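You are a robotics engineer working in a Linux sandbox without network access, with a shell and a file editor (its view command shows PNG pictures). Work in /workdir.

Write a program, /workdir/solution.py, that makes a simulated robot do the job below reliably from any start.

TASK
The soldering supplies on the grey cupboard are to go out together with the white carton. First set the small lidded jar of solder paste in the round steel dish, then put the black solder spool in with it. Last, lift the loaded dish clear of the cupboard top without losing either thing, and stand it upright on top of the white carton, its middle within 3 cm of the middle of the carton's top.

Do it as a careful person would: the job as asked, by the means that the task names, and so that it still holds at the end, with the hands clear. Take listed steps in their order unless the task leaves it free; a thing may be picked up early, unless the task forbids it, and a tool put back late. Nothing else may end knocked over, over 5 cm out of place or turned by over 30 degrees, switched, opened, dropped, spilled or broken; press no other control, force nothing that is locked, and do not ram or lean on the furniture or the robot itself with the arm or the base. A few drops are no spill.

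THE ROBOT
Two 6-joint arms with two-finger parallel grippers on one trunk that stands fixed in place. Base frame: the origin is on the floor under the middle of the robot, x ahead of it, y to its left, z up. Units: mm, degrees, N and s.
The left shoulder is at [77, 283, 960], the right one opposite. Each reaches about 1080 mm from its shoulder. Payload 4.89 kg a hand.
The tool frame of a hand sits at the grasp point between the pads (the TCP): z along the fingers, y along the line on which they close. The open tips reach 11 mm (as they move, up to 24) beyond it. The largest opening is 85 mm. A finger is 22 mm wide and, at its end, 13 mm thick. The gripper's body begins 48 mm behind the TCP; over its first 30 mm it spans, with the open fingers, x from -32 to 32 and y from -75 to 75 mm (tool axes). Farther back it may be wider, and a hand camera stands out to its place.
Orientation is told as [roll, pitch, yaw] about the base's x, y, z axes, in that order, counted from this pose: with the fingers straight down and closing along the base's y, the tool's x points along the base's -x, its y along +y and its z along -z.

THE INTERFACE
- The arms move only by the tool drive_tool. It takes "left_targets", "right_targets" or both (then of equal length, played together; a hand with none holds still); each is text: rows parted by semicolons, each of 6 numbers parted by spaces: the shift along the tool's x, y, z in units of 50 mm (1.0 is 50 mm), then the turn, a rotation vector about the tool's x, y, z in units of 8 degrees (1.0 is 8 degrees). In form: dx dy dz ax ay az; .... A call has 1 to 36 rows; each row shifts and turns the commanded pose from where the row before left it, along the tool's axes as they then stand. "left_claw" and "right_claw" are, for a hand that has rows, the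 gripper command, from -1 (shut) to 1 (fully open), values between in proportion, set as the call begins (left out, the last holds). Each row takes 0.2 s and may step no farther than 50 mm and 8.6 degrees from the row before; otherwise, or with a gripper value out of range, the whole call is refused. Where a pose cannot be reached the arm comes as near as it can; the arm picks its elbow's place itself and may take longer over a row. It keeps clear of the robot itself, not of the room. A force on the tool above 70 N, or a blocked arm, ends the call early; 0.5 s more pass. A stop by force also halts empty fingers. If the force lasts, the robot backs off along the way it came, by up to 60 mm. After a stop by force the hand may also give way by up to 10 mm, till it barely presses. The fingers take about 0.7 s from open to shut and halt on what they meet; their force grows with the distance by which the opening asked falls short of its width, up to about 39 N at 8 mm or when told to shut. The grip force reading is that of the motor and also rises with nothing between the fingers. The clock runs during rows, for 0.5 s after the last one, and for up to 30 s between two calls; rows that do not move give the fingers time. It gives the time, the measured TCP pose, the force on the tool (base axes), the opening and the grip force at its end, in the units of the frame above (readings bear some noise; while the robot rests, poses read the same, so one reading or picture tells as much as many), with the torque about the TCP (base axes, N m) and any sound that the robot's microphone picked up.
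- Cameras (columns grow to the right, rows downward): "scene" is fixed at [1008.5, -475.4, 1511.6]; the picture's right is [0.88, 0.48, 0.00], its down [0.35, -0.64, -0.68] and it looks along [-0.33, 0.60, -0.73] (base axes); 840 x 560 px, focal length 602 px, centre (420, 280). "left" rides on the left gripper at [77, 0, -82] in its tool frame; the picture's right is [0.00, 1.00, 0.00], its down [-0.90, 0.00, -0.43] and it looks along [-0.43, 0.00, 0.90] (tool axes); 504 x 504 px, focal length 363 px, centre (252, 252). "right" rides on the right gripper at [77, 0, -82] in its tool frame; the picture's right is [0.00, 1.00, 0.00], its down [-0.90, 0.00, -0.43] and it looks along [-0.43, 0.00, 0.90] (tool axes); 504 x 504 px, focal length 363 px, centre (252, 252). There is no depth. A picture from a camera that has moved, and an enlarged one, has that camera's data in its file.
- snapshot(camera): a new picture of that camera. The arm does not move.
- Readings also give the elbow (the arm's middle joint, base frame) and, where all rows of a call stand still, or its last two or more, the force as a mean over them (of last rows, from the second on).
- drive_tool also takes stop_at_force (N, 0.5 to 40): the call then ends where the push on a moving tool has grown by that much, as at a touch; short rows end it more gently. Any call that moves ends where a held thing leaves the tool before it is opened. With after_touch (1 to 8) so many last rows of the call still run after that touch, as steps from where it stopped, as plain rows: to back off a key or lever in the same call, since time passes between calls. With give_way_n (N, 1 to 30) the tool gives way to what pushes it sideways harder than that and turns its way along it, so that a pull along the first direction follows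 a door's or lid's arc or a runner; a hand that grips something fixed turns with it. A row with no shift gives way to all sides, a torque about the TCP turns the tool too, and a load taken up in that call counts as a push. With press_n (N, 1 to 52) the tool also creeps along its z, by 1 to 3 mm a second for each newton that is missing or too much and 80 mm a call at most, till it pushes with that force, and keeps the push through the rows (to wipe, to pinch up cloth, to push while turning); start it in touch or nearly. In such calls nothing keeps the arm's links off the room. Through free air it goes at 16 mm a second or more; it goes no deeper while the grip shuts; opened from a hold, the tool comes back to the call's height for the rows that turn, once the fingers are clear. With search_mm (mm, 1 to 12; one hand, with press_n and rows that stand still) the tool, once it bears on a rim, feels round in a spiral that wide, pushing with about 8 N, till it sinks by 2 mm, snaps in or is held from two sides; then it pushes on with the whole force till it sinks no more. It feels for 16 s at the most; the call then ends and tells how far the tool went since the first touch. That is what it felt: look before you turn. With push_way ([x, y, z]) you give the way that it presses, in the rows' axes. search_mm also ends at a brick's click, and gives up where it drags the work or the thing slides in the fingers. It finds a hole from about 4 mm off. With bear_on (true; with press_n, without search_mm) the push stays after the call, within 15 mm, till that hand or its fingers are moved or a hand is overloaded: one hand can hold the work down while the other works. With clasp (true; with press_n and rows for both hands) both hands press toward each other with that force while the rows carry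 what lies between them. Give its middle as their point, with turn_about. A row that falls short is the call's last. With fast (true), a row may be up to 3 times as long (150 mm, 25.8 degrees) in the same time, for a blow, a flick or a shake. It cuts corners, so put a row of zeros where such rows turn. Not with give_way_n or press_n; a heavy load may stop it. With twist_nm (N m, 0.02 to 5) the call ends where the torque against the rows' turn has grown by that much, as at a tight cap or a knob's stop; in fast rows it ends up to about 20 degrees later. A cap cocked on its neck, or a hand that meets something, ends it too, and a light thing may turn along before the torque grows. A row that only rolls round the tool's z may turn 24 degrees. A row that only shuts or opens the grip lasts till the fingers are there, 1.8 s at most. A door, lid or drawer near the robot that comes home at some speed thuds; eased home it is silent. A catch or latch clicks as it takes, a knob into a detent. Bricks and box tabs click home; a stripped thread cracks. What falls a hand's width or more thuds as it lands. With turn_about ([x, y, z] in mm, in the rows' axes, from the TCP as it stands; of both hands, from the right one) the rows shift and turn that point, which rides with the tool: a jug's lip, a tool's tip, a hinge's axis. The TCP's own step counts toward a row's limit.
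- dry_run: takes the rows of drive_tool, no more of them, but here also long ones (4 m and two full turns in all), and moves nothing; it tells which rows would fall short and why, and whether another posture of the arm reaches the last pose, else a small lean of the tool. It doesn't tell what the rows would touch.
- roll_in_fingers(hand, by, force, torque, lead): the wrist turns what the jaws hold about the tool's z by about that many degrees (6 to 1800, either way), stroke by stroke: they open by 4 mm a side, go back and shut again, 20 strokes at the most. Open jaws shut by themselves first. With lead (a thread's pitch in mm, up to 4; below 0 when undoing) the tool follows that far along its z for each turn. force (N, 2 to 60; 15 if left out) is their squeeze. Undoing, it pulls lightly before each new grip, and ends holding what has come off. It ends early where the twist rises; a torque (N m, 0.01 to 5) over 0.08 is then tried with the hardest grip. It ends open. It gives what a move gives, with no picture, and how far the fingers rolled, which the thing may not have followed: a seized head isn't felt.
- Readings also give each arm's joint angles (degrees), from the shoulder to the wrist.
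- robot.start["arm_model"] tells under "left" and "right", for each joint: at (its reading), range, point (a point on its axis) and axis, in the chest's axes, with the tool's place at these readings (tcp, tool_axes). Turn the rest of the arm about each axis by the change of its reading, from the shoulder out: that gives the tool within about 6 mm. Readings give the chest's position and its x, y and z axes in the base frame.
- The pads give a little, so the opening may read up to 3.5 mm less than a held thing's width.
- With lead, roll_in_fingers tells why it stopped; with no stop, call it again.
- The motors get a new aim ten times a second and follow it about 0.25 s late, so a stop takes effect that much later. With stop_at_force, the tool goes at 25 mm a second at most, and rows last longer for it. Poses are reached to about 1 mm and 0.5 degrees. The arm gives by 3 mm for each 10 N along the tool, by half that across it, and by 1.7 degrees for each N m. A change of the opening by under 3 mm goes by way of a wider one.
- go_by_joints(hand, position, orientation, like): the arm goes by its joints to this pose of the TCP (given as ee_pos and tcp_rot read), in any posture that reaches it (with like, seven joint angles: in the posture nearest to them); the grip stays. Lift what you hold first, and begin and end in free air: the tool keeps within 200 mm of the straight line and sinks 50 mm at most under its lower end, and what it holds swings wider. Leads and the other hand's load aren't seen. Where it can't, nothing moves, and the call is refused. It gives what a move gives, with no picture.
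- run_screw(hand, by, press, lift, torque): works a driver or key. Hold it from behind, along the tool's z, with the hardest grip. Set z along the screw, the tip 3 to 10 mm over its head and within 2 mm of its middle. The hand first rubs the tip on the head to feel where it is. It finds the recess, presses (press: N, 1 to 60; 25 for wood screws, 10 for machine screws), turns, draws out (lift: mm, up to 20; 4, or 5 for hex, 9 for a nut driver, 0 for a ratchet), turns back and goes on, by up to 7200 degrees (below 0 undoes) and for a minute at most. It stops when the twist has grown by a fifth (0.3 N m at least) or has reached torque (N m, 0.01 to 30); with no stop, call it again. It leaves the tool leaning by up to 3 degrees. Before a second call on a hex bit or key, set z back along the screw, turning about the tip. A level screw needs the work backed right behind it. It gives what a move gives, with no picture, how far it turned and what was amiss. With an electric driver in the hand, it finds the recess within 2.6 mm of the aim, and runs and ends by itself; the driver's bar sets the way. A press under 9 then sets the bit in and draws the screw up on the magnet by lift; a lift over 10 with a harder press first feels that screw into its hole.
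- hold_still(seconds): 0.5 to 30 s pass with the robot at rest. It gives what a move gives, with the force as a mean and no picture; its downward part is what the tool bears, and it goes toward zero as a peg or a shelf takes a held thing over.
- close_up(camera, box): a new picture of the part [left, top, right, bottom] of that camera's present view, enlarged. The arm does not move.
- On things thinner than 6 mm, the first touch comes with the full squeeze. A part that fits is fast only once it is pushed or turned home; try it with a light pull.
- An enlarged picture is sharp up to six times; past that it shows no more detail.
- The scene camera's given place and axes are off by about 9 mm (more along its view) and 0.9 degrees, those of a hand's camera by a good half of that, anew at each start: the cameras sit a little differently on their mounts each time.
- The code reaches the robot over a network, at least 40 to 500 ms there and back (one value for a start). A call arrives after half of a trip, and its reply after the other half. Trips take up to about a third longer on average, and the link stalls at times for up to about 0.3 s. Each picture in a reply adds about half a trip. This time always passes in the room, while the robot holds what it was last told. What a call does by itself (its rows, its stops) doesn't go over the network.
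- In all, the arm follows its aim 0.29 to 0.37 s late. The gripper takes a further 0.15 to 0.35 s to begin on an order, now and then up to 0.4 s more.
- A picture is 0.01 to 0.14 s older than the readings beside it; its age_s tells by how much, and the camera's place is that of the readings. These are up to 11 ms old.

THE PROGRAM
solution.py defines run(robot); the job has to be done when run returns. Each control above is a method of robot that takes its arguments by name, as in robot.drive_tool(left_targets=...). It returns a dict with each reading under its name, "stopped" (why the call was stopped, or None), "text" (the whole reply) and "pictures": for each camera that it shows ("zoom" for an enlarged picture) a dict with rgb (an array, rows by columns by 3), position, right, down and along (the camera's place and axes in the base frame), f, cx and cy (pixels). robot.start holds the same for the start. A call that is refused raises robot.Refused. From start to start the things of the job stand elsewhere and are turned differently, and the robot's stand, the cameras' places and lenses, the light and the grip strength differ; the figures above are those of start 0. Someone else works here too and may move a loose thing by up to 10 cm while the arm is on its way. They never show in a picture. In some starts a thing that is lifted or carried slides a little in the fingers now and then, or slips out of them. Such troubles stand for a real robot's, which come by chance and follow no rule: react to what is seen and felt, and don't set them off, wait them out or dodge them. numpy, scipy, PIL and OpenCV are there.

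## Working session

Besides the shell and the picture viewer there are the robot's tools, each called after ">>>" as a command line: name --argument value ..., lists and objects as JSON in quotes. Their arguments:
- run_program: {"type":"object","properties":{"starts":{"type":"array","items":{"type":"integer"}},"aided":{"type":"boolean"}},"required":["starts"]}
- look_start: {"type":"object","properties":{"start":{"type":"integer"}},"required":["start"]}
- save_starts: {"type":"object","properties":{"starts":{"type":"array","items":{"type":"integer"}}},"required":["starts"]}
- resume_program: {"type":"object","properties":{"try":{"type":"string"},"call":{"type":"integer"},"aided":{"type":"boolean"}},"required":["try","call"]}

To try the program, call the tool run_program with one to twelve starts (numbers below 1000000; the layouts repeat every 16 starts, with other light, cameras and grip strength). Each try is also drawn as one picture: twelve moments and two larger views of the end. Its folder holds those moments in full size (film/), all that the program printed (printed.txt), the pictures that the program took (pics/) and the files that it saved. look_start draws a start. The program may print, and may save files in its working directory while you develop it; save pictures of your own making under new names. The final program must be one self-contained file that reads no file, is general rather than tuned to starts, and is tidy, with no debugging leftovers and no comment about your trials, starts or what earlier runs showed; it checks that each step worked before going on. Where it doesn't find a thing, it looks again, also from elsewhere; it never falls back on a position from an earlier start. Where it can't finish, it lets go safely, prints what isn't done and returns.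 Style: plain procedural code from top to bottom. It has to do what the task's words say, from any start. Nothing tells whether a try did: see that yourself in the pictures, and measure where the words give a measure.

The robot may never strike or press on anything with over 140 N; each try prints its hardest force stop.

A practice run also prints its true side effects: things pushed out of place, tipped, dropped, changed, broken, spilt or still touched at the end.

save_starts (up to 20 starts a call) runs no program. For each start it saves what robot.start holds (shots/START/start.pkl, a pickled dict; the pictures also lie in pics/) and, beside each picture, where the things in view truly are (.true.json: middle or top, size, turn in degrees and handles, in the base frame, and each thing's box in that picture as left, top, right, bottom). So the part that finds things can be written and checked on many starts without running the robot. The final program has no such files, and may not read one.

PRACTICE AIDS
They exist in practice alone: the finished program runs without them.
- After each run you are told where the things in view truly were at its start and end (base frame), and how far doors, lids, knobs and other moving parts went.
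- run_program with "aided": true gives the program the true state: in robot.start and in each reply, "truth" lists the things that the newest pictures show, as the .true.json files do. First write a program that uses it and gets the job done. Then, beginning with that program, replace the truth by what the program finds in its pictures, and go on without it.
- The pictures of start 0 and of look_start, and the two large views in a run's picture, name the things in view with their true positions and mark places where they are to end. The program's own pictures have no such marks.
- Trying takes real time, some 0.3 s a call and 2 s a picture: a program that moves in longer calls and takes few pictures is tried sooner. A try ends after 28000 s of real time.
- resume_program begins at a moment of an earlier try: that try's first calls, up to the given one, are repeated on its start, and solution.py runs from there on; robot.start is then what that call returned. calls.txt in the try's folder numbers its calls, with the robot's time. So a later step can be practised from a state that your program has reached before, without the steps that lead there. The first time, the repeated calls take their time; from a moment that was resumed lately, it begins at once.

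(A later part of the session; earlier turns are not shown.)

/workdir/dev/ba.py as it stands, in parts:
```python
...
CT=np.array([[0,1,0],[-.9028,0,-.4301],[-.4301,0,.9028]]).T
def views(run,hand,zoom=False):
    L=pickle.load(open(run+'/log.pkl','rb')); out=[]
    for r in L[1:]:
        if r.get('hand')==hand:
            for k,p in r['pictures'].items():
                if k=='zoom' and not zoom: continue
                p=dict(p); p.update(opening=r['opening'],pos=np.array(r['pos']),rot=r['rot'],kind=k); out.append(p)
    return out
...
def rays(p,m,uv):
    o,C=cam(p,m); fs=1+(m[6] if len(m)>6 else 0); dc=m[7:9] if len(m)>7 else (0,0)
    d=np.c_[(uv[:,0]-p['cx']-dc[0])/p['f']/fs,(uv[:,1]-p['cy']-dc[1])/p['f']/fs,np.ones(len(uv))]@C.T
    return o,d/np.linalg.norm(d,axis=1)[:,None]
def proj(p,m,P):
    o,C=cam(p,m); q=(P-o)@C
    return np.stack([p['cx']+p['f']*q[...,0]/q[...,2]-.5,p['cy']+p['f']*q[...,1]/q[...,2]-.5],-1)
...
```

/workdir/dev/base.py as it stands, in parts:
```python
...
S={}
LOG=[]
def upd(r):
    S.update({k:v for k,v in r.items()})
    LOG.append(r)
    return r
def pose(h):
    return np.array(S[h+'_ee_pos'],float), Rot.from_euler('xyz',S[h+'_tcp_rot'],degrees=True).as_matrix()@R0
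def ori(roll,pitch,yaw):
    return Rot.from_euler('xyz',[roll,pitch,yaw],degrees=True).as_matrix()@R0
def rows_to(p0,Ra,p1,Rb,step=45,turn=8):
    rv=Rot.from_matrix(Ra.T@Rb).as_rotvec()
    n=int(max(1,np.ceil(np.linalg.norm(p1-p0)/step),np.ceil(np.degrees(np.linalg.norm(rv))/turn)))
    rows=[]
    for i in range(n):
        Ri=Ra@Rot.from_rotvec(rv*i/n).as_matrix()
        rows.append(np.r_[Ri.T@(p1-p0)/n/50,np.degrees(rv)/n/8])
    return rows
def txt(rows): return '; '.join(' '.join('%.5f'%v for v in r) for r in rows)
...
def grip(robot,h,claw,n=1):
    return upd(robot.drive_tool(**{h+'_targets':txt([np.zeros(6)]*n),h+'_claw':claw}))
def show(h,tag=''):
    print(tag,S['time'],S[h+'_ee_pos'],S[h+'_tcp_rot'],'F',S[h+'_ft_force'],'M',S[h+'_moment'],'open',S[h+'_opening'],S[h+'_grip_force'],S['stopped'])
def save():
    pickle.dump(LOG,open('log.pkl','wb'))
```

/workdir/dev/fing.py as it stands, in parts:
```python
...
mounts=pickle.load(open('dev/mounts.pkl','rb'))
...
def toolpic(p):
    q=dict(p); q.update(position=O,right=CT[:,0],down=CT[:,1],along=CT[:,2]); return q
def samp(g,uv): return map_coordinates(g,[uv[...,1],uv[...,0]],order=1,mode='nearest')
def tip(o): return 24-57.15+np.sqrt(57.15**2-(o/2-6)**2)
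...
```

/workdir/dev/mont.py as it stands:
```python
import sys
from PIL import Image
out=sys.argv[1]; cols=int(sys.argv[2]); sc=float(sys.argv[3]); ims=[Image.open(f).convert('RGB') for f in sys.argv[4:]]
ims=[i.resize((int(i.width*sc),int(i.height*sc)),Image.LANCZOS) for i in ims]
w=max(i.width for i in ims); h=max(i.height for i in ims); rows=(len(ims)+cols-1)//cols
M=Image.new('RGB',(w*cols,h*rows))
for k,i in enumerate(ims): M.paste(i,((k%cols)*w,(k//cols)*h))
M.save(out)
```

View /workdir/dev/a.png

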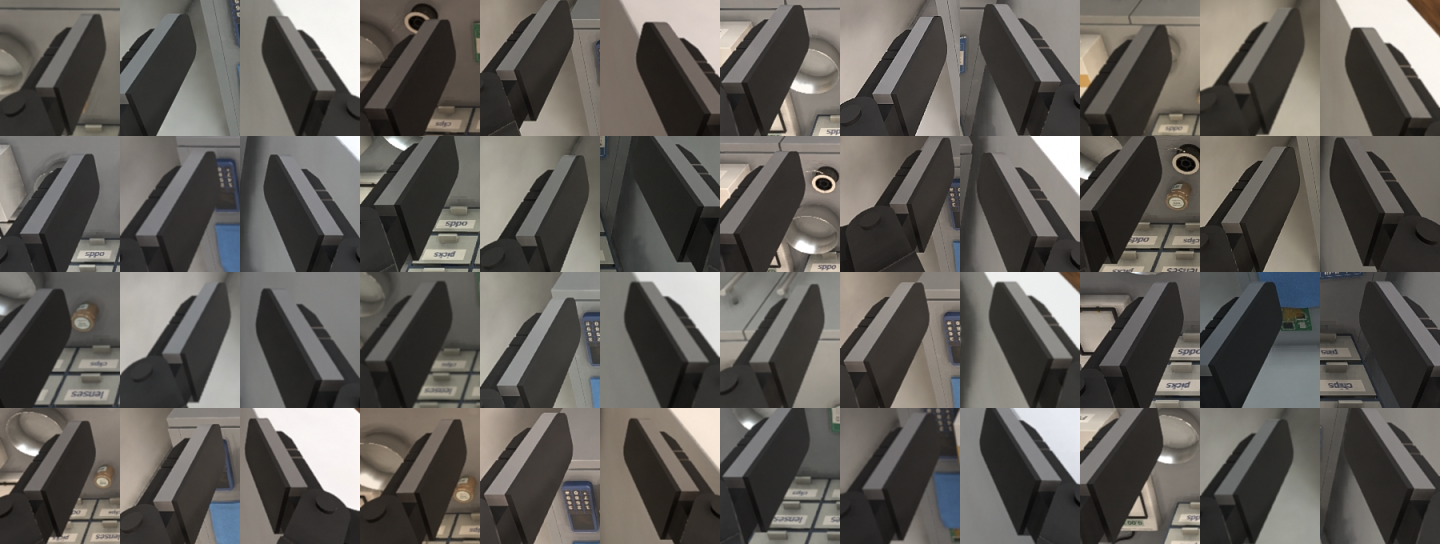

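```bash
cd /workdir; cat > dev/fing2.py <<'EOF'
import sys; sys.path.insert(0,'dev')
from fing import *
def strip_model(o):
    P=[];N=[]
    for sd in (-1,1):
        for z in np.arange(-34,-9,2.):
            P+=[(11,sd*(o/2+1.45),tip(o)+z),(11,sd*(o/2+6.65),tip(o)+z)]; N+=[(0,sd,0),(0,-sd,0)]
        for y in np.arange(2.6,5.6,.4): P.append((11,sd*(o/2+y),tip(o)-37.3)); N.append((0,0,1))
    return np.array(P,float),np.array(N,float)
def fcal(V):
    Q=[toolpic(p) for p in V]; G=[np.log(cv2.GaussianBlur(cv2.cvtColor(p['rgb'],cv2.COLOR_RGB2GRAY).astype('f'),(0,0),.7)+8) for p in V]
    Ms=[strip_model(p['opening']) for p in V]
    r=np.arange(-13,13.1,1.3); T=np.stack(np.meshgrid(r,r,r),-1).reshape(-1,1,3); sc=0
    for q,g,(P,N) in zip(Q,G,Ms):
        P=P[::3];N=N[::3]
        d=samp(g,proj(q,np.zeros(6),P+N*1.2-T))-samp(g,proj(q,np.zeros(6),P-N*1.2-T)); sc=sc+np.clip(d,-.3,.3).mean(1)
    m=np.r_[CT.T@T[sc.argmax(),0],0,0,0]
    for reach in (2,1.2,.8):
        obs=[]
        for q,g,(P,N) in zip(Q,G,Ms):
            s=np.arange(-reach-.5,reach+.51,.05); pr=np.exp(samp(g,proj(q,m,P[:,None]+N[:,None]*s[:,None])))
            d=gaussian_filter1d(pr,5,axis=1,order=1)[:,10:-10]; k=d.argmax(1); ok=(k>0)&(k<d.shape[1]-1)
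            obs.append((q,proj(q,m,P+N*s[10:-10][k][:,None])[ok]+.5,P[ok],N[ok]))
        def res(m):
            R=[]
            for q,uv,P,N in obs:
                o,d=rays(q,m,uv); X=o+d*((11-o[0])/d[:,:1]); R.append(((X-P)*N).sum(1))
            return np.r_[np.concatenate(R),m[:3]*.02,m[3:]*.2]
        m=least_squares(res,m,loss='soft_l1',f_scale=.1,max_nfev=30).x
    return m,np.median(abs(res(m))),sc.max()/len(V)
if __name__=='__main__':
  for s in [0,3,21,9]:
    for h in ['left','right']:
        V=views(f'runs/005_start{s}',h); print(s,h,'BA',mounts[s,h].round(2))
        for sel in [[0],[0,2],[0,2,3],[0,1,2,3,4]]:
            m,e,sc=fcal([V[i] for i in sel]); print('     ',(m-mounts[s,h]).round(2),round(e,3),round(sc,2),sel)
EOF
time python3 dev/fing2.py
```

```text
0 left BA [-1.9  -2.88 -4.37  0.07 -0.12 -0.51]
      [ 0.21 -0.09 -0.42 -0.03  0.    0.01] 0.005 0.3 [0]
      [ 0.07 -0.01 -0.47  0.03  0.06 -0.02] 0.006 0.3 [0, 2]
      [ 0.14 -0.25 -0.36 -0.12  0.03 -0.  ] 0.05 0.3 [0, 2, 3]
      [ 0.08 -0.29 -0.37 -0.15  0.06 -0.01] 0.048 0.3 [0, 1, 2, 3, 4]
0 right BA [ 5.94 -1.98  1.34 -0.29  0.97  0.39]
      [ 1.55  0.74 -0.42  0.11 -0.28  0.12] 0.049 0.29 [0]
      [ 1.77  0.78 -0.47  0.12 -0.36  0.18] 0.049 0.29 [0, 2]
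      [ 1.76  0.33 -0.3  -0.19 -0.35  0.18] 0.057 0.29 [0, 2, 3]
      [ 1.8   0.08 -0.17 -0.36 -0.38  0.18] 0.059 0.29 [0, 1, 2, 3, 4]
3 left BA [-0.4  -5.61  5.52 -0.26  0.15 -0.63]
      [ 0.27  0.19  0.05  0.01 -0.05  0.  ] 0.002 0.3 [0]
      [ 0.06  0.49 -0.14  0.21  0.02 -0.05] 0.054 0.3 [0, 2]
      [ 0.1   0.    0.05 -0.14  0.01 -0.05] 0.095 0.3 [0, 2, 3]
      [-0.   -0.66  0.42 -0.62  0.05 -0.06] 0.099 0.3 [0, 1, 2, 3, 4]
3 right BA [-0.95  1.96 -0.79  0.57 -0.49  0.01]
      [-0.38 -1.25  1.63 -0.24  0.27  0.75] 0.047 0.3 [0]
      [-1.4  -0.45  0.74  0.01  0.33 -0.13] 0.042 0.3 [0, 2]
      [-1.3  -0.87  0.86 -0.27  0.28 -0.13] 0.05 0.3 [0, 2, 3]
      [-1.38 -0.8   0.74 -0.21  0.31 -0.14] 0.098 0.3 [0, 1, 2, 3, 4]
21 left BA [-1.    3.07  6.19 -0.17 -0.33 -0.17]
      [ 0.28 -0.04  0.81 -0.02  0.06 -0.12] 0.058 0.3 [0]
      [ 0.33  0.04  0.68  0.02  0.03 -0.12] 0.093 0.3 [0, 2]
      [ 0.28 -0.25  0.8  -0.19  0.05 -0.13] 0.053 0.3 [0, 2, 3]
      [ 0.23 -0.    0.56 -0.    0.07 -0.14] 0.098 0.29 [0, 1, 2, 3, 4]
21 right BA [-6.16  3.34 -2.62 -0.28 -0.2   0.2 ]
      [-0.69 -0.2   0.53  0.03  0.06 -0.08] 0.003 0.3 [0]
      [-0.68 -1.15  0.92 -0.58  0.06 -0.09] 0.141 0.3 [0, 2]
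      [-0.61 -1.26  0.99 -0.64  0.04 -0.06] 0.1 0.3 [0, 2, 3]
      [-0.69 -0.84  0.81 -0.37  0.06 -0.09] 0.052 0.3 [0, 1, 2, 3, 4]
9 left BA [ 1.41  1.97  4.54  0.42 -0.31  0.05]
      [-0.37 -0.29 -0.01 -0.08  0.15 -0.14] 0.005 0.3 [0]
      [-0.43 -0.21 -0.09 -0.02  0.18 -0.16] 0.048 0.3 [0, 2]
      [-0.33 -0.38 -0.03 -0.15  0.13 -0.14] 0.048 0.3 [0, 2, 3]
      [-0.39 -0.71  0.14 -0.39  0.16 -0.15] 0.053 0.3 [0, 1, 2, 3, 4]
9 right BA [-1.61 -3.7   3.4   0.46 -0.58  0.2 ]
      [-0.7  -0.5   2.15 -0.12  0.34 -0.31] 0.048 0.3 [0]
      [-0.56 -0.37  2.02 -0.04  0.27 -0.29] 0.053 0.3 [0, 2]
      [-0.49 -0.7   2.13 -0.28  0.25 -0.26] 0.051 0.3 [0, 2, 3]
      [-0.56 -0.71  2.01 -0.28  0.28 -0.27] 0.055 0.3 [0, 1, 2, 3, 4]
real	0m11.599s
user	0m10.608s
sys	0m1.176s
```

```bash
cd /workdir; cat > dev/meas.py <<'EOF'
import sys; sys.path.insert(0,'dev')
from fing2 import *
def ortho(p,m,x0,x1,y0,y1,z,s):
    X,Y=np.meshgrid(np.arange(x0,x1,1/s),np.arange(y0,y1,1/s),indexing='ij')
    uv=proj(p,m,np.stack([X,Y,np.full_like(X,z)],-1)).astype('f')
    return cv2.remap(p['rgb'],uv[...,0],uv[...,1],cv2.INTER_CUBIC)
def circ(V,m,c,R,sign,reach=1.5):
    x=np.r_[c,R].astype(float); a=np.radians(np.arange(0,360,5)); U=np.c_[np.cos(a),np.sin(a),0*a]
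    for rc in [reach*2.5,reach,reach,reach]:
        obs=[]
        for p in V:
            g=p['rgb'].astype(float).mean(2); s=np.arange(-rc-.5,rc+.5,.05)
            uv=proj(p,m,x[:3]+U[:,None]*(x[3]+s)[:,None]); d=gaussian_filter1d(samp(g,uv),4,axis=1,order=1)[:,10:-10]; d=d*sign if sign else abs(d)
            k=d.argmax(1); ok=(k>0)&(k<d.shape[1]-1)&(d.max(1)>.3)
            obs.append((p,uv[np.arange(len(k)),k+10][ok]+.5))
        def res(x):
            R=[]
            for p,uv in obs:
                o,d=rays(p,m,uv); X=o+d*((x[2]-o[2])/d[:,2:]); R.append(np.hypot(*(X[:,:2]-x[:2]).T)-x[3])
            return np.concatenate(R)
        x=least_squares(res,x,loss='cauchy',f_scale=.3,max_nfev=40).x
    return x.round(2),np.median(abs(res(x))).round(2)
if __name__=='__main__':
    V=views('runs/005_start0','left'); m=mounts[0,'left']
    print('jar label',circ(V,m,[920,150,830],10.5,-1,1)); print('jar green out',circ(V,m,[920,150,830],12.8,1,.6))
    c,_=circ(V,m,[850,174,829],19,-1); print('spool out',c); print('spool in',circ(V,m,c[:3],13.5,1))
    print('rim',circ(V,m,[834,44,835],50,0,1)); print('bottom',circ(V,m,[834,44,801],45,0,1))
    ims=[]
    for p in [V[1],V[3],V[4],V[5]]:
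        ims.append(np.vstack([ortho(p,m,800,950,120,210,829.3,4)[:],ortho(p,m,774,894,-16,104,835,3)]))
    cv2.imwrite('dev/a.png',np.hstack(ims)[...,::-1])
    V=views('runs/005_start9','left'); m=mounts[9,'left']
    print('jar label',circ(V,m,[920,150,830],10.5,-1,1));print('rim',circ(V,m,[836,36,835],50,0,1)); print('bottom',circ(V,m,[836,36,801],45,0,1))
EOF
python3 dev/meas.py
```

```text
jar label (array([919.74, 149.16, 829.59,  11.49]), np.float64(0.1))
jar green out (array([919.33, 148.96, 830.1 ,  13.2 ]), np.float64(0.2))
spool out [849.95 172.07 822.02  20.  ]
spool in (array([849.91, 172.14, 822.29,  14.3 ]), np.float64(0.2))
rim (array([833.82,  43.49, 835.18,  49.92]), np.float64(0.15))
bottom (array([833.69,  43.49, 803.32,  44.2 ]), np.float64(0.33))
jar label (array([920.02, 150.43, 830.31,  11.53]), np.float64(0.1))
rim (array([835.97,  36.87, 835.24,  50.06]), np.float64(0.15))
bottom (array([836.09,  36.88, 803.11,  44.12]), np.float64(0.29))
```

View /workdir/dev/a.png

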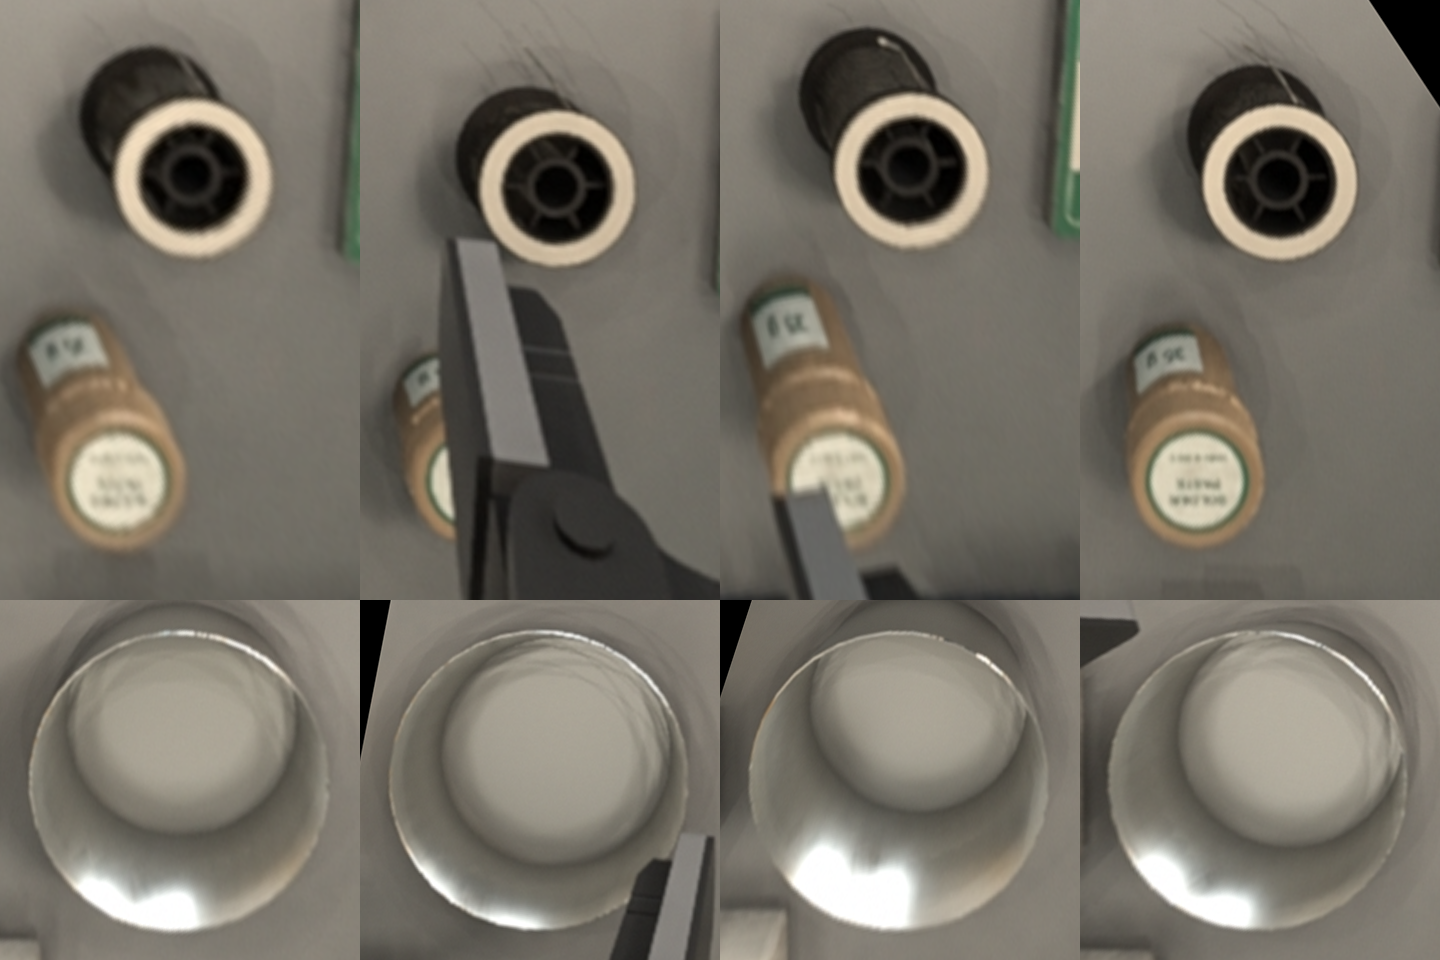

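```bash
cd /workdir; cat > dev/e4.py <<'EOF'
CMD={}
def go(robot,h,p,R=None,claw=None,step=45,fine=False,**kw):
    p0,Ra=CMD[h]; p=np.array(p,float)
    if R is None: R=Ra
    rows=rows_to(p0,Ra,p,R,step)
    a={h+'_targets':txt(rows)}
    if claw is not None: a[h+'_claw']=claw
    r=upd(robot.drive_tool(**a,**kw)); CMD[h]=(p,R)
    if r['stopped']: print('STOP',r['stopped']); CMD[h]=pose(h)
    if fine:
        for k in range(3):
            e=p-pose(h)[0]; print('    err',e.round(1))
            if np.linalg.norm(e)<.5: break
            upd(robot.drive_tool(**{h+'_targets':txt([np.r_[R.T@e/50,0,0,0]])}))
    return r
def tr(robot,names,cam='scene'):
    r=robot.snapshot(camera=cam)
    print('   ',[(t['name'][:9],t['centre'],t['yaw'],t['tilt']) for t in r['truth'] if t['name'] in names])
def cl(o): return o/42.5-1
def run(robot):
    upd(robot.start)
    for h in ['left','right']: CMD[h]=pose(h)
    N=['solder spool','solder paste jar','lid','steel dish']
    h='left'
    go(robot,h,[812,130,900],ori(0,0,0),claw=-.9,fine=True)
    go(robot,h,[812,130,834],step=15); show(h)
    go(robot,h,[812,195,834],step=5); show(h); tr(robot,N,h)
    go(robot,h,[812,195,900]); tr(robot,N,h)
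    R=ori(0,-10,0)
    go(robot,h,[920,150,900],R,claw=cl(55),fine=True)
    go(robot,h,[920,150,836],step=15,fine=True); show(h)
    grip(robot,h,-1); show(h,'jar')
    go(robot,h,[920,150,885],step=15); upd(robot.hold_still(seconds=1)); show(h); tr(robot,N,h)
    go(robot,h,[834+18,44,885],fine=True); tr(robot,N,h)
    go(robot,h,[834+18,44,843],step=10); show(h)
    go(robot,h,[834+18,44,830],step=2,stop_at_force=3); show(h); tr(robot,N,h)
    p=pose(h)[0]
    go(robot,h,p+[0,0,1.5]); 
    for k in range(4):
        go(robot,h,p+[3*k+3,0,1.5],step=2); show(h); tr(robot,N,h)
    grip(robot,h,cl(40)); show(h)
    go(robot,h,p+[12,0,60],step=10); tr(robot,N,h)
    save()
EOF
cat dev/base.py dev/e4.py > solution.py
```

```text
(no output)
```

>>> run_program --starts '[0]' --aided true

```text
start 0: the program ran to its end; ended at 44 s after 39 calls; force stops 0; side effects: none; picture: runs/006_start0/film.png
truly, at the start (base frame, mm): solder paste jar middle [920.0, 150.0, 814.0], turned -90.0 degrees; steel dish middle [834.0, 44.0, 818.0], turned 55.0 degrees; solder spool middle [844.0, 171.0, 815.0], turned -29.0 degrees; sealed carton of phone screens middle [830.0, -140.0, 830.0], turned -90.0 degrees; blue keypad phone middle [830.0, -310.0, 806.0], turned -90.0 degrees; new battery middle [850.0, 350.0, 802.0], turned -84.0 degrees; flat battery middle [850.0, 260.0, 802.0], turned -94.0 degrees; wiping cloth middle [994.0, -273.0, 803.0]; lid middle [920.0, 150.0, 825.0], turned -90.0 degrees
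truly, at the end (base frame, mm): solder paste jar middle [868.0, 42.0, 818.0], turned -90.0 degrees; steel dish middle [850.0, 42.0, 818.0], turned 51.0 degrees; solder spool middle [843.0, 192.0, 815.0], turned -86.0 degrees; sealed carton of phone screens middle [830.0, -140.0, 830.0], turned -90.0 degrees; lid middle [868.0, 42.0, 829.0], turned -90.0 degrees; battery charger middle [990.0, -60.0, 813.0], turned -90.0 degrees; sockets drawer middle [1069.0, 76.0, 922.0], slid to -0.0 (shut 0.0, open 113.0); picks drawer middle [1069.0, 76.0, 870.0], slid to 0.0 (shut 0.0, open 113.0); shields drawer middle [1069.0, 76.0, 974.0], slid to -0.0 (shut 0.0, open 113.0); odds drawer middle [1069.0, 76.0, 818.0], slid to -0.0 (shut 0.0, open 113.0); flat battery middle [850.0, 260.0, 802.0], turned -94.0 degrees; antennas drawer middle [1069.0, 165.0, 922.0], slid to -0.0 (shut 0.0, open 113.0); lenses drawer middle [1069.0, 165.0, 870.0], slid to -0.0 (shut 0.0, open 113.0); buzzers drawer middle [1069.0, 76.0, 1026.0], slid to 0.0 (shut 0.0, open 113.0); flex strips drawer middle [1069.0, 165.0, 974.0], slid to 0.0 (shut 0.0, open 113.0); clips drawer middle [1069.0, 165.0, 818.0], slid to 0.0 (shut 0.0, open 113.0)
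truly, parts that move: antennas drawer slides from 0 (shut) to 113 (open) mm: -0 at the start, -0 to -0 on the way, -0 at the end; lenses drawer slides from 0 (shut) to 113 (open) mm: -0 at the start, -0 to -0 on the way, -0 at the end; sockets drawer slides from 0 (shut) to 113 (open) mm: -0 at the start, -0 to -0 on the way, -0 at the end; picks drawer slides from 0 (shut) to 113 (open) mm: 0 at the start, 0 to 0 on the way, 0 at the end; flex strips drawer slides from 0 (shut) to 113 (open) mm: 0 at the start, 0 to 0 on the way, 0 at the end; clips drawer slides from 0 (shut) to 113 (open) mm: 0 at the start, 0 to 0 on the way, 0 at the end; shields drawer slides from 0 (shut) to 113 (open) mm: -0 at the start, -0 to -0 on the way, -0 at the end; odds drawer slides from 0 (shut) to 113 (open) mm: -0 at the start, -0 to -0 on the way, -0 at the end
', [843.0, 192.0, 815.0], -86.0, 0), ('lid', [920.0, 149.0, 874.0], -90.0, 0)]
    err [-0.8  1.  -0.1]
    err [-0.4  0.1  0. ]
    [('solder pa', [853.0, 44.0, 863.0], -90.0, 0), ('steel dis', [834.0, 44.0, 818.0], 55.0, 0), ('solder sp', [843.0, 192.0, 815.0], -86.0, 0), ('lid', [853.0, 44.0, 874.0], -90.0, 0)]
 32.6 [851.3, 43.3, 843.6] [0.2, -10.0, 0.0] F [0.1, 0.9, -1.2] M [0.02, 0.01, 0.01] open 34.8 38.2 None
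STOP stopped in row 4 (left hand): the force on the tool changed by as much as was asked; the commanded pose now lies on the row's line, as far along as the tool got
 33.9 [850.8, 43.6, 840.7] [0.2, -10.0, 0.0] F [0.2, 0.7, 1.1] M [-0.03, 0.02, 0.0] open 34.8 38.8 stopped in row 4 (left hand): the force on the tool changed by as much as was asked; the commanded pose now lies on the row's line, as far along as the tool got
    [('solder pa', [851.0, 44.0, 818.0], -90.0, 0), ('steel dis', [834.0, 44.0, 818.0], 55.0, 0), ('solder sp', [843.0, 192.0, 815.0], -86.0, 0), ('lid', [851.0, 44.0, 830.0], -90.0, 0)]
 36.1 [853.8, 44.0, 841.3] [0.2, -10.0, 0.0] F [-0.6, 0.4, -0.4] M [-0.01, 0.02, -0.03] open 34.8 38.6 None
    [('solder pa', [854.0, 44.0, 819.0], -90.0, 0), ('steel dis', [835.0, 44.0, 818.0], 54.0, 0), ('solder sp', [843.0, 192.0, 815.0], -86.0, 0), ('lid', [854.0, 44.0, 830.0], -90.0, 0)]
 37.4 [857.4, 43.5, 842.2] [0.2, -10.0, 0.0] F [-0.6, 0.0, -0.1] M [0.02, -0.03, 0.0] open 34.8 39.1 None
    [('solder pa', [858.0, 43.0, 820.0], -90.0, 0), ('steel dis', [839.0, 44.0, 818.0], 54.0, 0), ('solder sp', [843.0, 192.0, 815.0], -86.0, 0), ('lid', [858.0, 43.0, 831.0], -90.0, 0)]
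 38.8 [860.6, 43.1, 842.1] [0.2, -10.0, 0.0] F [0.2, 0.4, -0.1] M [-0.04, 0.0, -0.03] open 34.8 39.1 None
    [('solder pa', [861.0, 43.0, 820.0], -90.0, 0), ('steel dis', [842.0, 44.0, 818.0], 53.0, 0), ('solder sp', [843.0, 192.0, 815.0], -86.0, 0), ('lid', [861.0, 43.0, 831.0], -90.0, 0)]
 40.1 [863.1, 43.1, 841.9] [0.2, -10.0, 0.0] F [-0.2, -1.0, 0.0] M [-0.02, 0.0, 0.0] open 34.8 38.5 None
    [('solder pa', [864.0, 43.0, 820.0], -90.0, 0), ('steel dis', [844.0, 44.0, 818.0], 52.0, 0), ('solder sp', [843.0, 192.0, 815.0], -86.0, 0), ('lid', [864.0, 43.0, 831.0], -90.0, 0)]
 42.1 [863.1, 43.2, 841.9] [0.2, -10.0, 0.0] F [-0.1, 0.3, 0.5] M [0.01, -0.01, -0.01] open 39.6 0.1 None
    [('solder pa', [868.0, 42.0, 818.0], -90.0, 0), ('steel dis', [850.0, 42.0, 818.0], 51.0, 0), ('solder sp', [843.0, 192.0, 815.0], -86.0, 0), ('lid', [868.0, 42.0, 829.0], -90.0, 0)]
```

```bash
cd /workdir; head -32 runs/006_start0/printed.txt | cut -c1-220; P=runs/006_start0/pics; python3 dev/mont.py dev/a.png 3 1 $(ls $P/*left.png | sed -n '2p;4p;5p;6p;10p;11p')
```

```text
    err [ 0.5 -0.1  0.6]
    err [-0.9  0.3 -0.5]
    err [ 0.6 -0.1  0.7]
 8.8 [812.9, 130.3, 835.1] [-0.1, 0.0, 0.0] F [0.2, 0.1, 0.3] M [-0.01, 0.0, 0.02] open 4.6 0.0 None
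 12.1 [812.5, 195.2, 834.9] [-0.1, -0.1, 0.0] F [-0.2, -0.1, -0.5] M [-0.03, 0.0, 0.0] open 4.1 0.1 None
    [('solder pa', [920.0, 150.0, 814.0], -90.0, 0), ('steel dis', [834.0, 44.0, 818.0], 55.0, 0), ('solder sp', [843.0, 192.0, 815.0], -86.0, 0), ('lid', [920.0, 150.0, 825.0], -90.0, 0)]
    [('solder pa', [920.0, 150.0, 814.0], -90.0, 0), ('steel dis', [834.0, 44.0, 818.0], 55.0, 0), ('solder sp', [843.0, 192.0, 815.0], -86.0, 0), ('lid', [920.0, 150.0, 825.0], -90.0, 0)]
    err [0.8 0.9 0.3]
    err [-0.7  0.4  0. ]
    err [-0.2 -0.7 -0.7]
    err [ 0.4 -1.2 -0.4]
    err [-0.2 -0.4  0.5]
    err [-0.2 -0.5  0.6]
 23.0 [919.6, 148.9, 836.3] [0.2, -10.0, 0.0] F [0.5, -0.6, -1.2] M [0.05, 0.0, -0.04] open 54.9 0.0 None
jar 25.2 [919.6, 148.8, 836.6] [0.2, -10.0, 0.0] F [0.6, 0.8, 0.8] M [0.0, 0.0, 0.01] open 34.8 37.9 None
 28.3 [919.3, 148.7, 885.0] [0.2, -10.0, 0.0] F [-0.1, -0.4, -0.4] M [-0.02, 0.0, -0.01] open 34.8 38.7 None
    [('solder pa', [920.0, 149.0, 863.0], -90.0, 0), ('steel dis', [834.0, 44.0, 818.0], 55.0, 0), ('solder sp', [843.0, 192.0, 815.0], -86.0, 0), ('lid', [920.0, 149.0, 874.0], -90.0, 0)]
    err [-0.8  1.  -0.1]
    err [-0.4  0.1  0. ]
    [('solder pa', [853.0, 44.0, 863.0], -90.0, 0), ('steel dis', [834.0, 44.0, 818.0], 55.0, 0), ('solder sp', [843.0, 192.0, 815.0], -86.0, 0), ('lid', [853.0, 44.0, 874.0], -90.0, 0)]
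 32.6 [851.3, 43.3, 843.6] [0.2, -10.0, 0.0] F [0.1, 0.9, -1.2] M [0.02, 0.01, 0.01] open 34.8 38.2 None
STOP stopped in row 4 (left hand): the force on the tool changed by as much as was asked; the commanded pose now lies on the row's line, as far along as the tool got
 33.9 [850.8, 43.6, 840.7] [0.2, -10.0, 0.0] F [0.2, 0.7, 1.1] M [-0.03, 0.02, 0.0] open 34.8 38.8 stopped in row 4 (left hand): the force on the tool changed by as much as was asked; the commanded pose now lies on the r
    [('solder pa', [851.0, 44.0, 818.0], -90.0, 0), ('steel dis', [834.0, 44.0, 818.0], 55.0, 0), ('solder sp', [843.0, 192.0, 815.0], -86.0, 0), ('lid', [851.0, 44.0, 830.0], -90.0, 0)]
 36.1 [853.8, 44.0, 841.3] [0.2, -10.0, 0.0] F [-0.6, 0.4, -0.4] M [-0.01, 0.02, -0.03] open 34.8 38.6 None
    [('solder pa', [854.0, 44.0, 819.0], -90.0, 0), ('steel dis', [835.0, 44.0, 818.0], 54.0, 0), ('solder sp', [843.0, 192.0, 815.0], -86.0, 0), ('lid', [854.0, 44.0, 830.0], -90.0, 0)]
 37.4 [857.4, 43.5, 842.2] [0.2, -10.0, 0.0] F [-0.6, 0.0, -0.1] M [0.02, -0.03, 0.0] open 34.8 39.1 None
    [('solder pa', [858.0, 43.0, 820.0], -90.0, 0), ('steel dis', [839.0, 44.0, 818.0], 54.0, 0), ('solder sp', [843.0, 192.0, 815.0], -86.0, 0), ('lid', [858.0, 43.0, 831.0], -90.0, 0)]
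 38.8 [860.6, 43.1, 842.1] [0.2, -10.0, 0.0] F [0.2, 0.4, -0.1] M [-0.04, 0.0, -0.03] open 34.8 39.1 None
    [('solder pa', [861.0, 43.0, 820.0], -90.0, 0), ('steel dis', [842.0, 44.0, 818.0], 53.0, 0), ('solder sp', [843.0, 192.0, 815.0], -86.0, 0), ('lid', [861.0, 43.0, 831.0], -90.0, 0)]
 40.1 [863.1, 43.1, 841.9] [0.2, -10.0, 0.0] F [-0.2, -1.0, 0.0] M [-0.02, 0.0, 0.0] open 34.8 38.5 None
    [('solder pa', [864.0, 43.0, 820.0], -90.0, 0), ('steel dis', [844.0, 44.0, 818.0], 52.0, 0), ('solder sp', [843.0, 192.0, 815.0], -86.0, 0), ('lid', [864.0, 43.0, 831.0], -90.0, 0)]
```

View /workdir/dev/a.png

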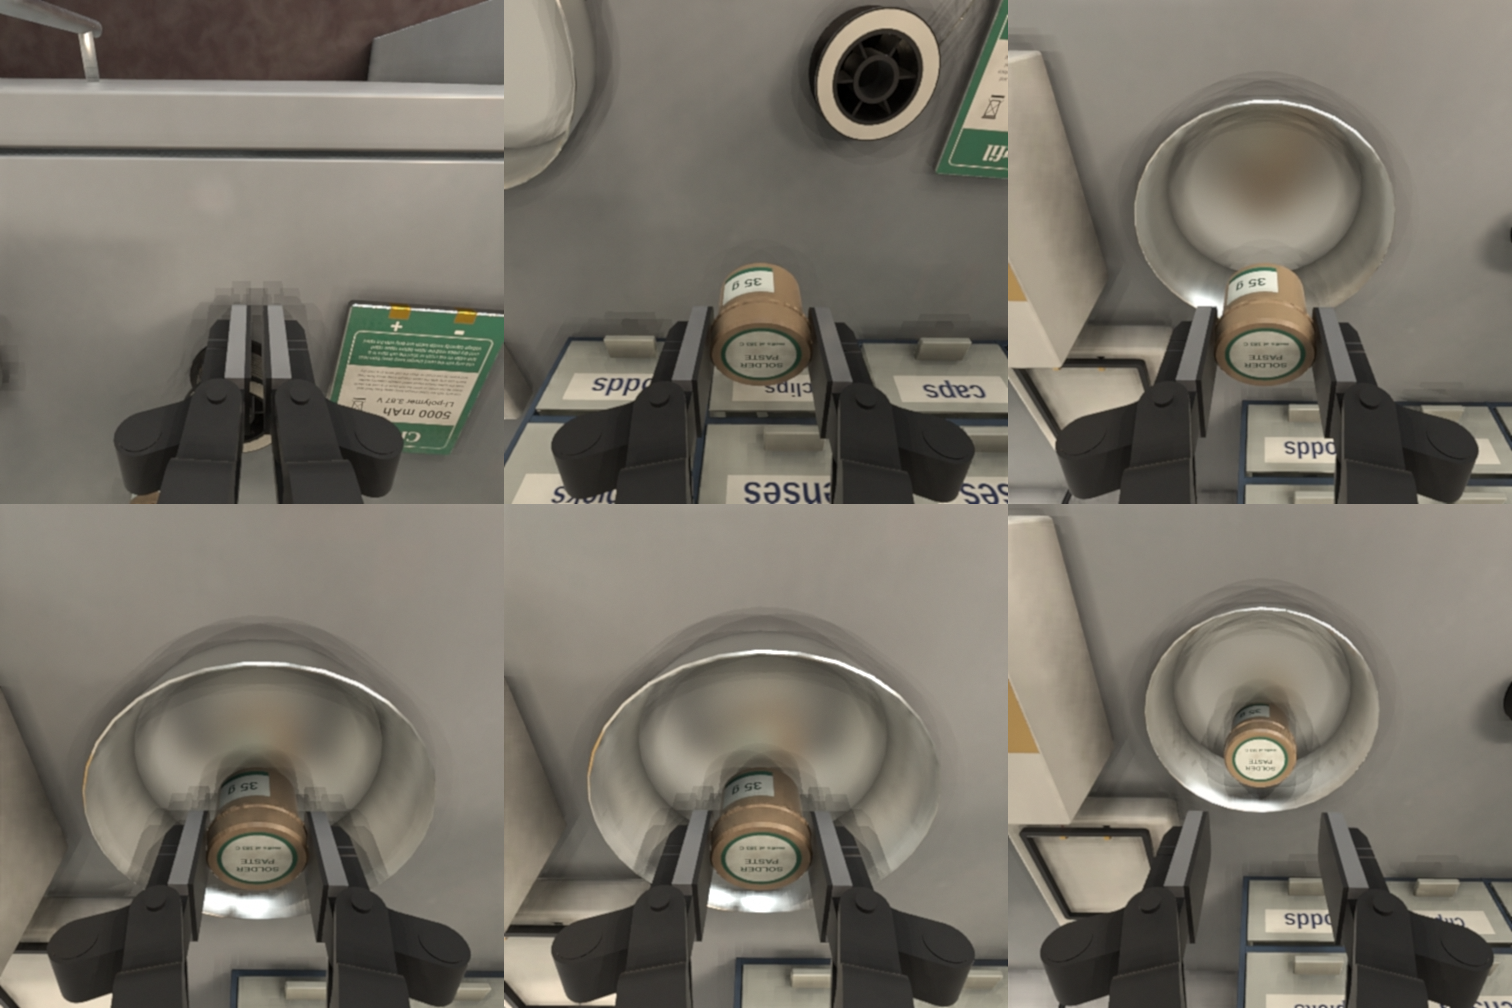

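```bash
cd /workdir; sed -n '1,/^def cl/p' dev/e4.py > dev/base2.py; cat >> dev/base2.py <<'EOF'
def tip(o): return 24-57.15+np.sqrt(57.15**2-(o/2-6)**2)
def truth(robot,h,tag=None):
    st=dict(S); r=robot.snapshot(camera=h); r.update(hand=h,opening=st[h+'_opening'],pos=st[h+'_ee_pos'],rot=st[h+'_tcp_rot'],tag=tag); LOG.append(r)
    return {t['name']:t for t in r['truth']}
EOF
cat > dev/e5.py <<'EOF'
def run(robot):
    upd(robot.start)
    for h in ['left','right']: CMD[h]=pose(h)
    h='left'; c=np.array([834,44.])
    go(robot,h,[*c,890],ori(0,0,0))
    for o,tz,d in [(46,818,20),(46,829,22),(38,818,27),(55,818,12),(10,809,33),(10,829,36)]:
        go(robot,h,[*c,tz+tip(o)+(30 if o==46 and tz==818 else 0)],claw=cl(10),step=15); grip(robot,h,cl(o))
        go(robot,h,[*c,tz+tip(o)],step=15)
        for sg in [-1,1]:
            go(robot,h,[c[0]+sg*(d-8),c[1],tz+tip(o)],step=10)
            go(robot,h,[c[0]+sg*d,c[1],tz+tip(o)],step=1)
            T=truth(robot,h,(o,tz,sg)); print(o,tz,sg,S[h+'_ee_pos'],S[h+'_opening'],T.get('steel dish',{}).get('centre'))
        c=np.array(T['steel dish']['centre'][:2])
        go(robot,h,[*c,tz+tip(o)],step=10)
    go(robot,h,[*c,900])
    # spool from above with zooms
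    for p,e in [([870,172,880],[0,0,0]),([850,150,870],[0,-10,60]),([850,190,870],[0,0,-70]),([830,172,860],[0,-25,0])]:
        go(robot,h,p,ori(*e),claw=1); truth(robot,h,'spool')
        pic=LOG[-1]['pictures'][h]; q=np.array([846,172,820])-pic['position']; u=252+pic['f']*(q@pic['right'])/(q@pic['along']); v=252+pic['f']*(q@pic['down'])/(q@pic['along'])
        w=int(55*pic['f']/(q@pic['along'])); box=[int(max(0,u-w)),int(max(0,v-w)),int(min(504,u+w)),int(min(504,v+w))]
        r=robot.close_up(camera=h,box=box); r.update(hand=h,opening=85,pos=0,rot=0,tag='spoolzoom'); LOG.append(r)
    go(robot,h,[850,172,880],ori(0,0,0),claw=cl(60))
    for tz in [817,812,806]:
        go(robot,h,[850,172,tz+tip(42)],step=10); grip(robot,h,-1); show(h,tz); grip(robot,h,cl(55))
    go(robot,h,[850,172,880],step=20); go(robot,h,[*c,900],claw=cl(20))
    # rim pinch on the left side
    go(robot,h,[c[0],c[1]+48,900]); go(robot,h,[c[0],c[1]+48,815+24],step=15); grip(robot,h,-1); show(h,'rim'); print(truth(robot,h,'rim')['steel dish'])
    go(robot,h,[c[0],c[1]+48,900],step=15); upd(robot.hold_still(seconds=3)); show(h,'up'); print(truth(robot,h,'rimup')['steel dish'])
    go(robot,h,[c[0],c[1]+48,830],step=5,stop_at_force=3); show(h,'down'); print(truth(robot,h,'rimdown')['steel dish'])
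    grip(robot,h,cl(20)); go(robot,h,[c[0],c[1]+48,900],step=15)
    save()
EOF
cat dev/base.py dev/base2.py dev/e5.py > solution.py
```

```text
(no output)
```

>>> run_program --starts '[0]' --aided true

```text
start 0: the program ran to its end; ended at 130 s after 97 calls; force stops 0; side effects: none; picture: runs/007_start0/film.png
truly, at the start (base frame, mm): solder paste jar middle [920.0, 150.0, 814.0], turned -90.0 degrees; steel dish middle [834.0, 44.0, 818.0], turned 55.0 degrees; solder spool middle [844.0, 171.0, 815.0], turned -29.0 degrees; sealed carton of phone screens middle [830.0, -140.0, 830.0], turned -90.0 degrees; blue keypad phone middle [830.0, -310.0, 806.0], turned -90.0 degrees; new battery middle [850.0, 350.0, 802.0], turned -84.0 degrees; flat battery middle [850.0, 260.0, 802.0], turned -94.0 degrees; wiping cloth middle [994.0, -273.0, 803.0]; lid middle [920.0, 150.0, 825.0], turned -90.0 degrees
truly, at the end (base frame, mm): solder paste jar middle [920.0, 150.0, 814.0], turned -90.0 degrees; steel dish middle [866.0, 45.0, 818.0], turned 59.0 degrees; solder spool middle [844.0, 171.0, 815.0], turned -28.0 degrees; sealed carton of phone screens middle [830.0, -140.0, 830.0], turned -90.0 degrees; lid middle [920.0, 150.0, 825.0], turned -90.0 degrees; flat battery middle [850.0, 260.0, 802.0], turned -94.0 degrees; sockets drawer middle [1069.0, 76.0, 922.0], slid to -0.0 (shut 0.0, open 113.0); picks drawer middle [1069.0, 76.0, 870.0], slid to 0.0 (shut 0.0, open 113.0); battery charger middle [990.0, -60.0, 813.0], turned -90.0 degrees; shields drawer middle [1069.0, 76.0, 974.0], slid to -0.0 (shut 0.0, open 113.0); antennas drawer middle [1069.0, 165.0, 922.0], slid to -0.0 (shut 0.0, open 113.0); lenses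 drawer middle [1069.0, 165.0, 870.0], slid to -0.0 (shut 0.0, open 113.0); odds drawer middle [1069.0, 76.0, 818.0], slid to -0.0 (shut 0.0, open 113.0); flex strips drawer middle [1069.0, 165.0, 974.0], slid to 0.0 (shut 0.0, open 113.0); clips drawer middle [1069.0, 165.0, 818.0], slid to 0.0 (shut 0.0, open 113.0); buzzers drawer middle [1069.0, 76.0, 1026.0], slid to 0.0 (shut 0.0, open 113.0)
truly, parts that move: picks drawer slides from 0 (shut) to 113 (open) mm: 0 at the start, 0 to 0 on the way, 0 at the end; sockets drawer slides from 0 (shut) to 113 (open) mm: -0 at the start, -0 to -0 on the way, -0 at the end; odds drawer slides from 0 (shut) to 113 (open) mm: -0 at the start, -0 to -0 on the way, -0 at the end; shields drawer slides from 0 (shut) to 113 (open) mm: -0 at the start, -0 to -0 on the way, -0 at the end; lenses drawer slides from 0 (shut) to 113 (open) mm: -0 at the start, -0 to -0 on the way, -0 at the end; antennas drawer slides from 0 (shut) to 113 (open) mm: -0 at the start, -0 to -0 on the way, -0 at the end; buzzers drawer slides from 0 (shut) to 113 (open) mm: 0 at the start, 0 to 0 on the way, 0 at the end; clips drawer slides from 0 (shut) to 113 (open) mm: 0 at the start, 0 to 0 on the way, 0 at the end
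46 818 -1 [814.1, 44.1, 839.5] 45.9 [829.0, 45.0, 818.0]
46 818 1 [853.3, 44.1, 839.2] 45.9 [838.0, 43.0, 818.0]
46 829 -1 [815.9, 43.6, 850.4] 46.1 [833.0, 44.0, 818.0]
46 829 1 [860.4, 42.9, 850.7] 46.1 [843.0, 42.0, 818.0]
38 818 -1 [816.0, 42.4, 841.1] 38.4 [835.0, 42.0, 818.0]
38 818 1 [869.5, 41.6, 840.6] 38.4 [851.0, 42.0, 818.0]
55 818 -1 [838.7, 41.6, 838.0] 55.2 [846.0, 41.0, 818.0]
55 818 1 [862.6, 41.9, 837.7] 55.2 [855.0, 43.0, 818.0]
10 809 -1 [822.5, 43.6, 833.7] 9.8 [850.0, 44.0, 818.0]
10 809 1 [888.1, 43.1, 832.7] 9.8 [860.0, 42.0, 818.0]
10 829 -1 [824.9, 42.1, 852.9] 9.8 [856.0, 43.0, 818.0]
10 829 1 [895.0, 42.9, 852.7] 9.8 [865.0, 42.0, 818.0]
817 99.5 [851.0, 171.6, 839.3] [-0.1, 0.0, 0.2] F [1.0, -0.9, -0.2] M [0.01, -0.02, -0.02] open 40.2 38.4 None
812 103.8 [850.7, 172.5, 834.4] [-0.2, -0.1, 0.2] F [0.0, -0.1, -0.5] M [-0.04, 0.0, 0.01] open 40.6 38.1 None
806 108.1 [850.8, 172.4, 828.6] [-0.2, 0.0, 0.2] F [-0.2, -0.6, 0.4] M [0.01, -0.01, 0.02] open 40.6 38.3 None
rim 118.4 [865.6, 88.1, 844.4] [-1.3, -0.2, 0.1] F [-0.7, -1.7, 6.7] M [-0.6, -0.01, -0.07] open 6.9 38.3 None
{'name': 'steel dish', 'centre': [866.0, 43.0, 820.0], 'size': [100.0, 100.0, 35.0], 'yaw': 59.0, 'tilt': 3, 'foot_top_z': [798.0, 841.0]}
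up 123.8 [865.1, 92.2, 899.5] [-0.1, 0.0, 0.2] F [0.3, -0.5, -1.0] M [-0.03, -0.01, 0.04] open 6.1 37.5 None
{'name': 'steel dish', 'centre': [865.0, 48.0, 870.0], 'size': [100.0, 100.0, 35.0], 'yaw': 59.0, 'tilt': 9, 'foot_top_z': [842.0, 899.0]}
STOP stopped in row 12 (left hand): the force on the tool changed by as much as was asked; the commanded pose now lies on the row's line, as far along as the tool got
down 126.9 [865.9, 90.5, 851.7] [-0.2, 0.0, 0.2] F [-0.5, 0.5, 0.7] M [-0.03, 0.02, 0.0] open 6.1 37.4 stopped in row 12 (left hand): the force on the tool changed by as much as was asked; the commanded pose now lies on the row's line, as far along as the tool got
{'name': 'steel dish', 'centre': [866.0, 47.0, 823.0], 'size': [100.0, 100.0, 35.0], 'yaw': 59.0, 'tilt': 9, 'foot_top_z': [795.0, 851.0]}
```

```bash
cd /workdir; python3 - <<'EOF'
import sys; sys.path.insert(0,'dev')
from meas import *
L=pickle.load(open('runs/007_start0/log.pkl','rb'))
Z=[r['pictures']['zoom'] for r in L if r.get('tag')=='spoolzoom']
m=mounts[0,'left']
c,e=circ(Z,m,[850,172,822],20,-1); print(c,e); print(circ(Z,m,c[:3],14.3,1))
ims=[]
for p in Z:
    o=ortho(p,m,c[0]-50,c[0]+30,c[1]-40,c[1]+40,825,4.6)
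    for k in range(0,80,10):
        cv2.line(o,(int(k*4.6),0),(int(k*4.6),8),(255,255,0)); cv2.line(o,(0,int(k*4.6)),(8,int(k*4.6)),(255,255,0))
    ims.append(np.vstack([o,cv2.resize(p['rgb'],o.shape[:2][::-1],interpolation=cv2.INTER_AREA)])); print(cam(p,m)[0].round(1))
cv2.imwrite('dev/a.png',np.hstack(ims)[...,::-1])
EOF
```

```text
[850.22 172.22 822.1   19.84] 0.1
(array([850.2 , 172.24, 822.17,  14.74]), np.float64(0.1))
[789.1 169.2 962.9]
[804.7  67.1 940.2]
[819.2 266.4 953.8]
[719.9 168.5 902.2]
```

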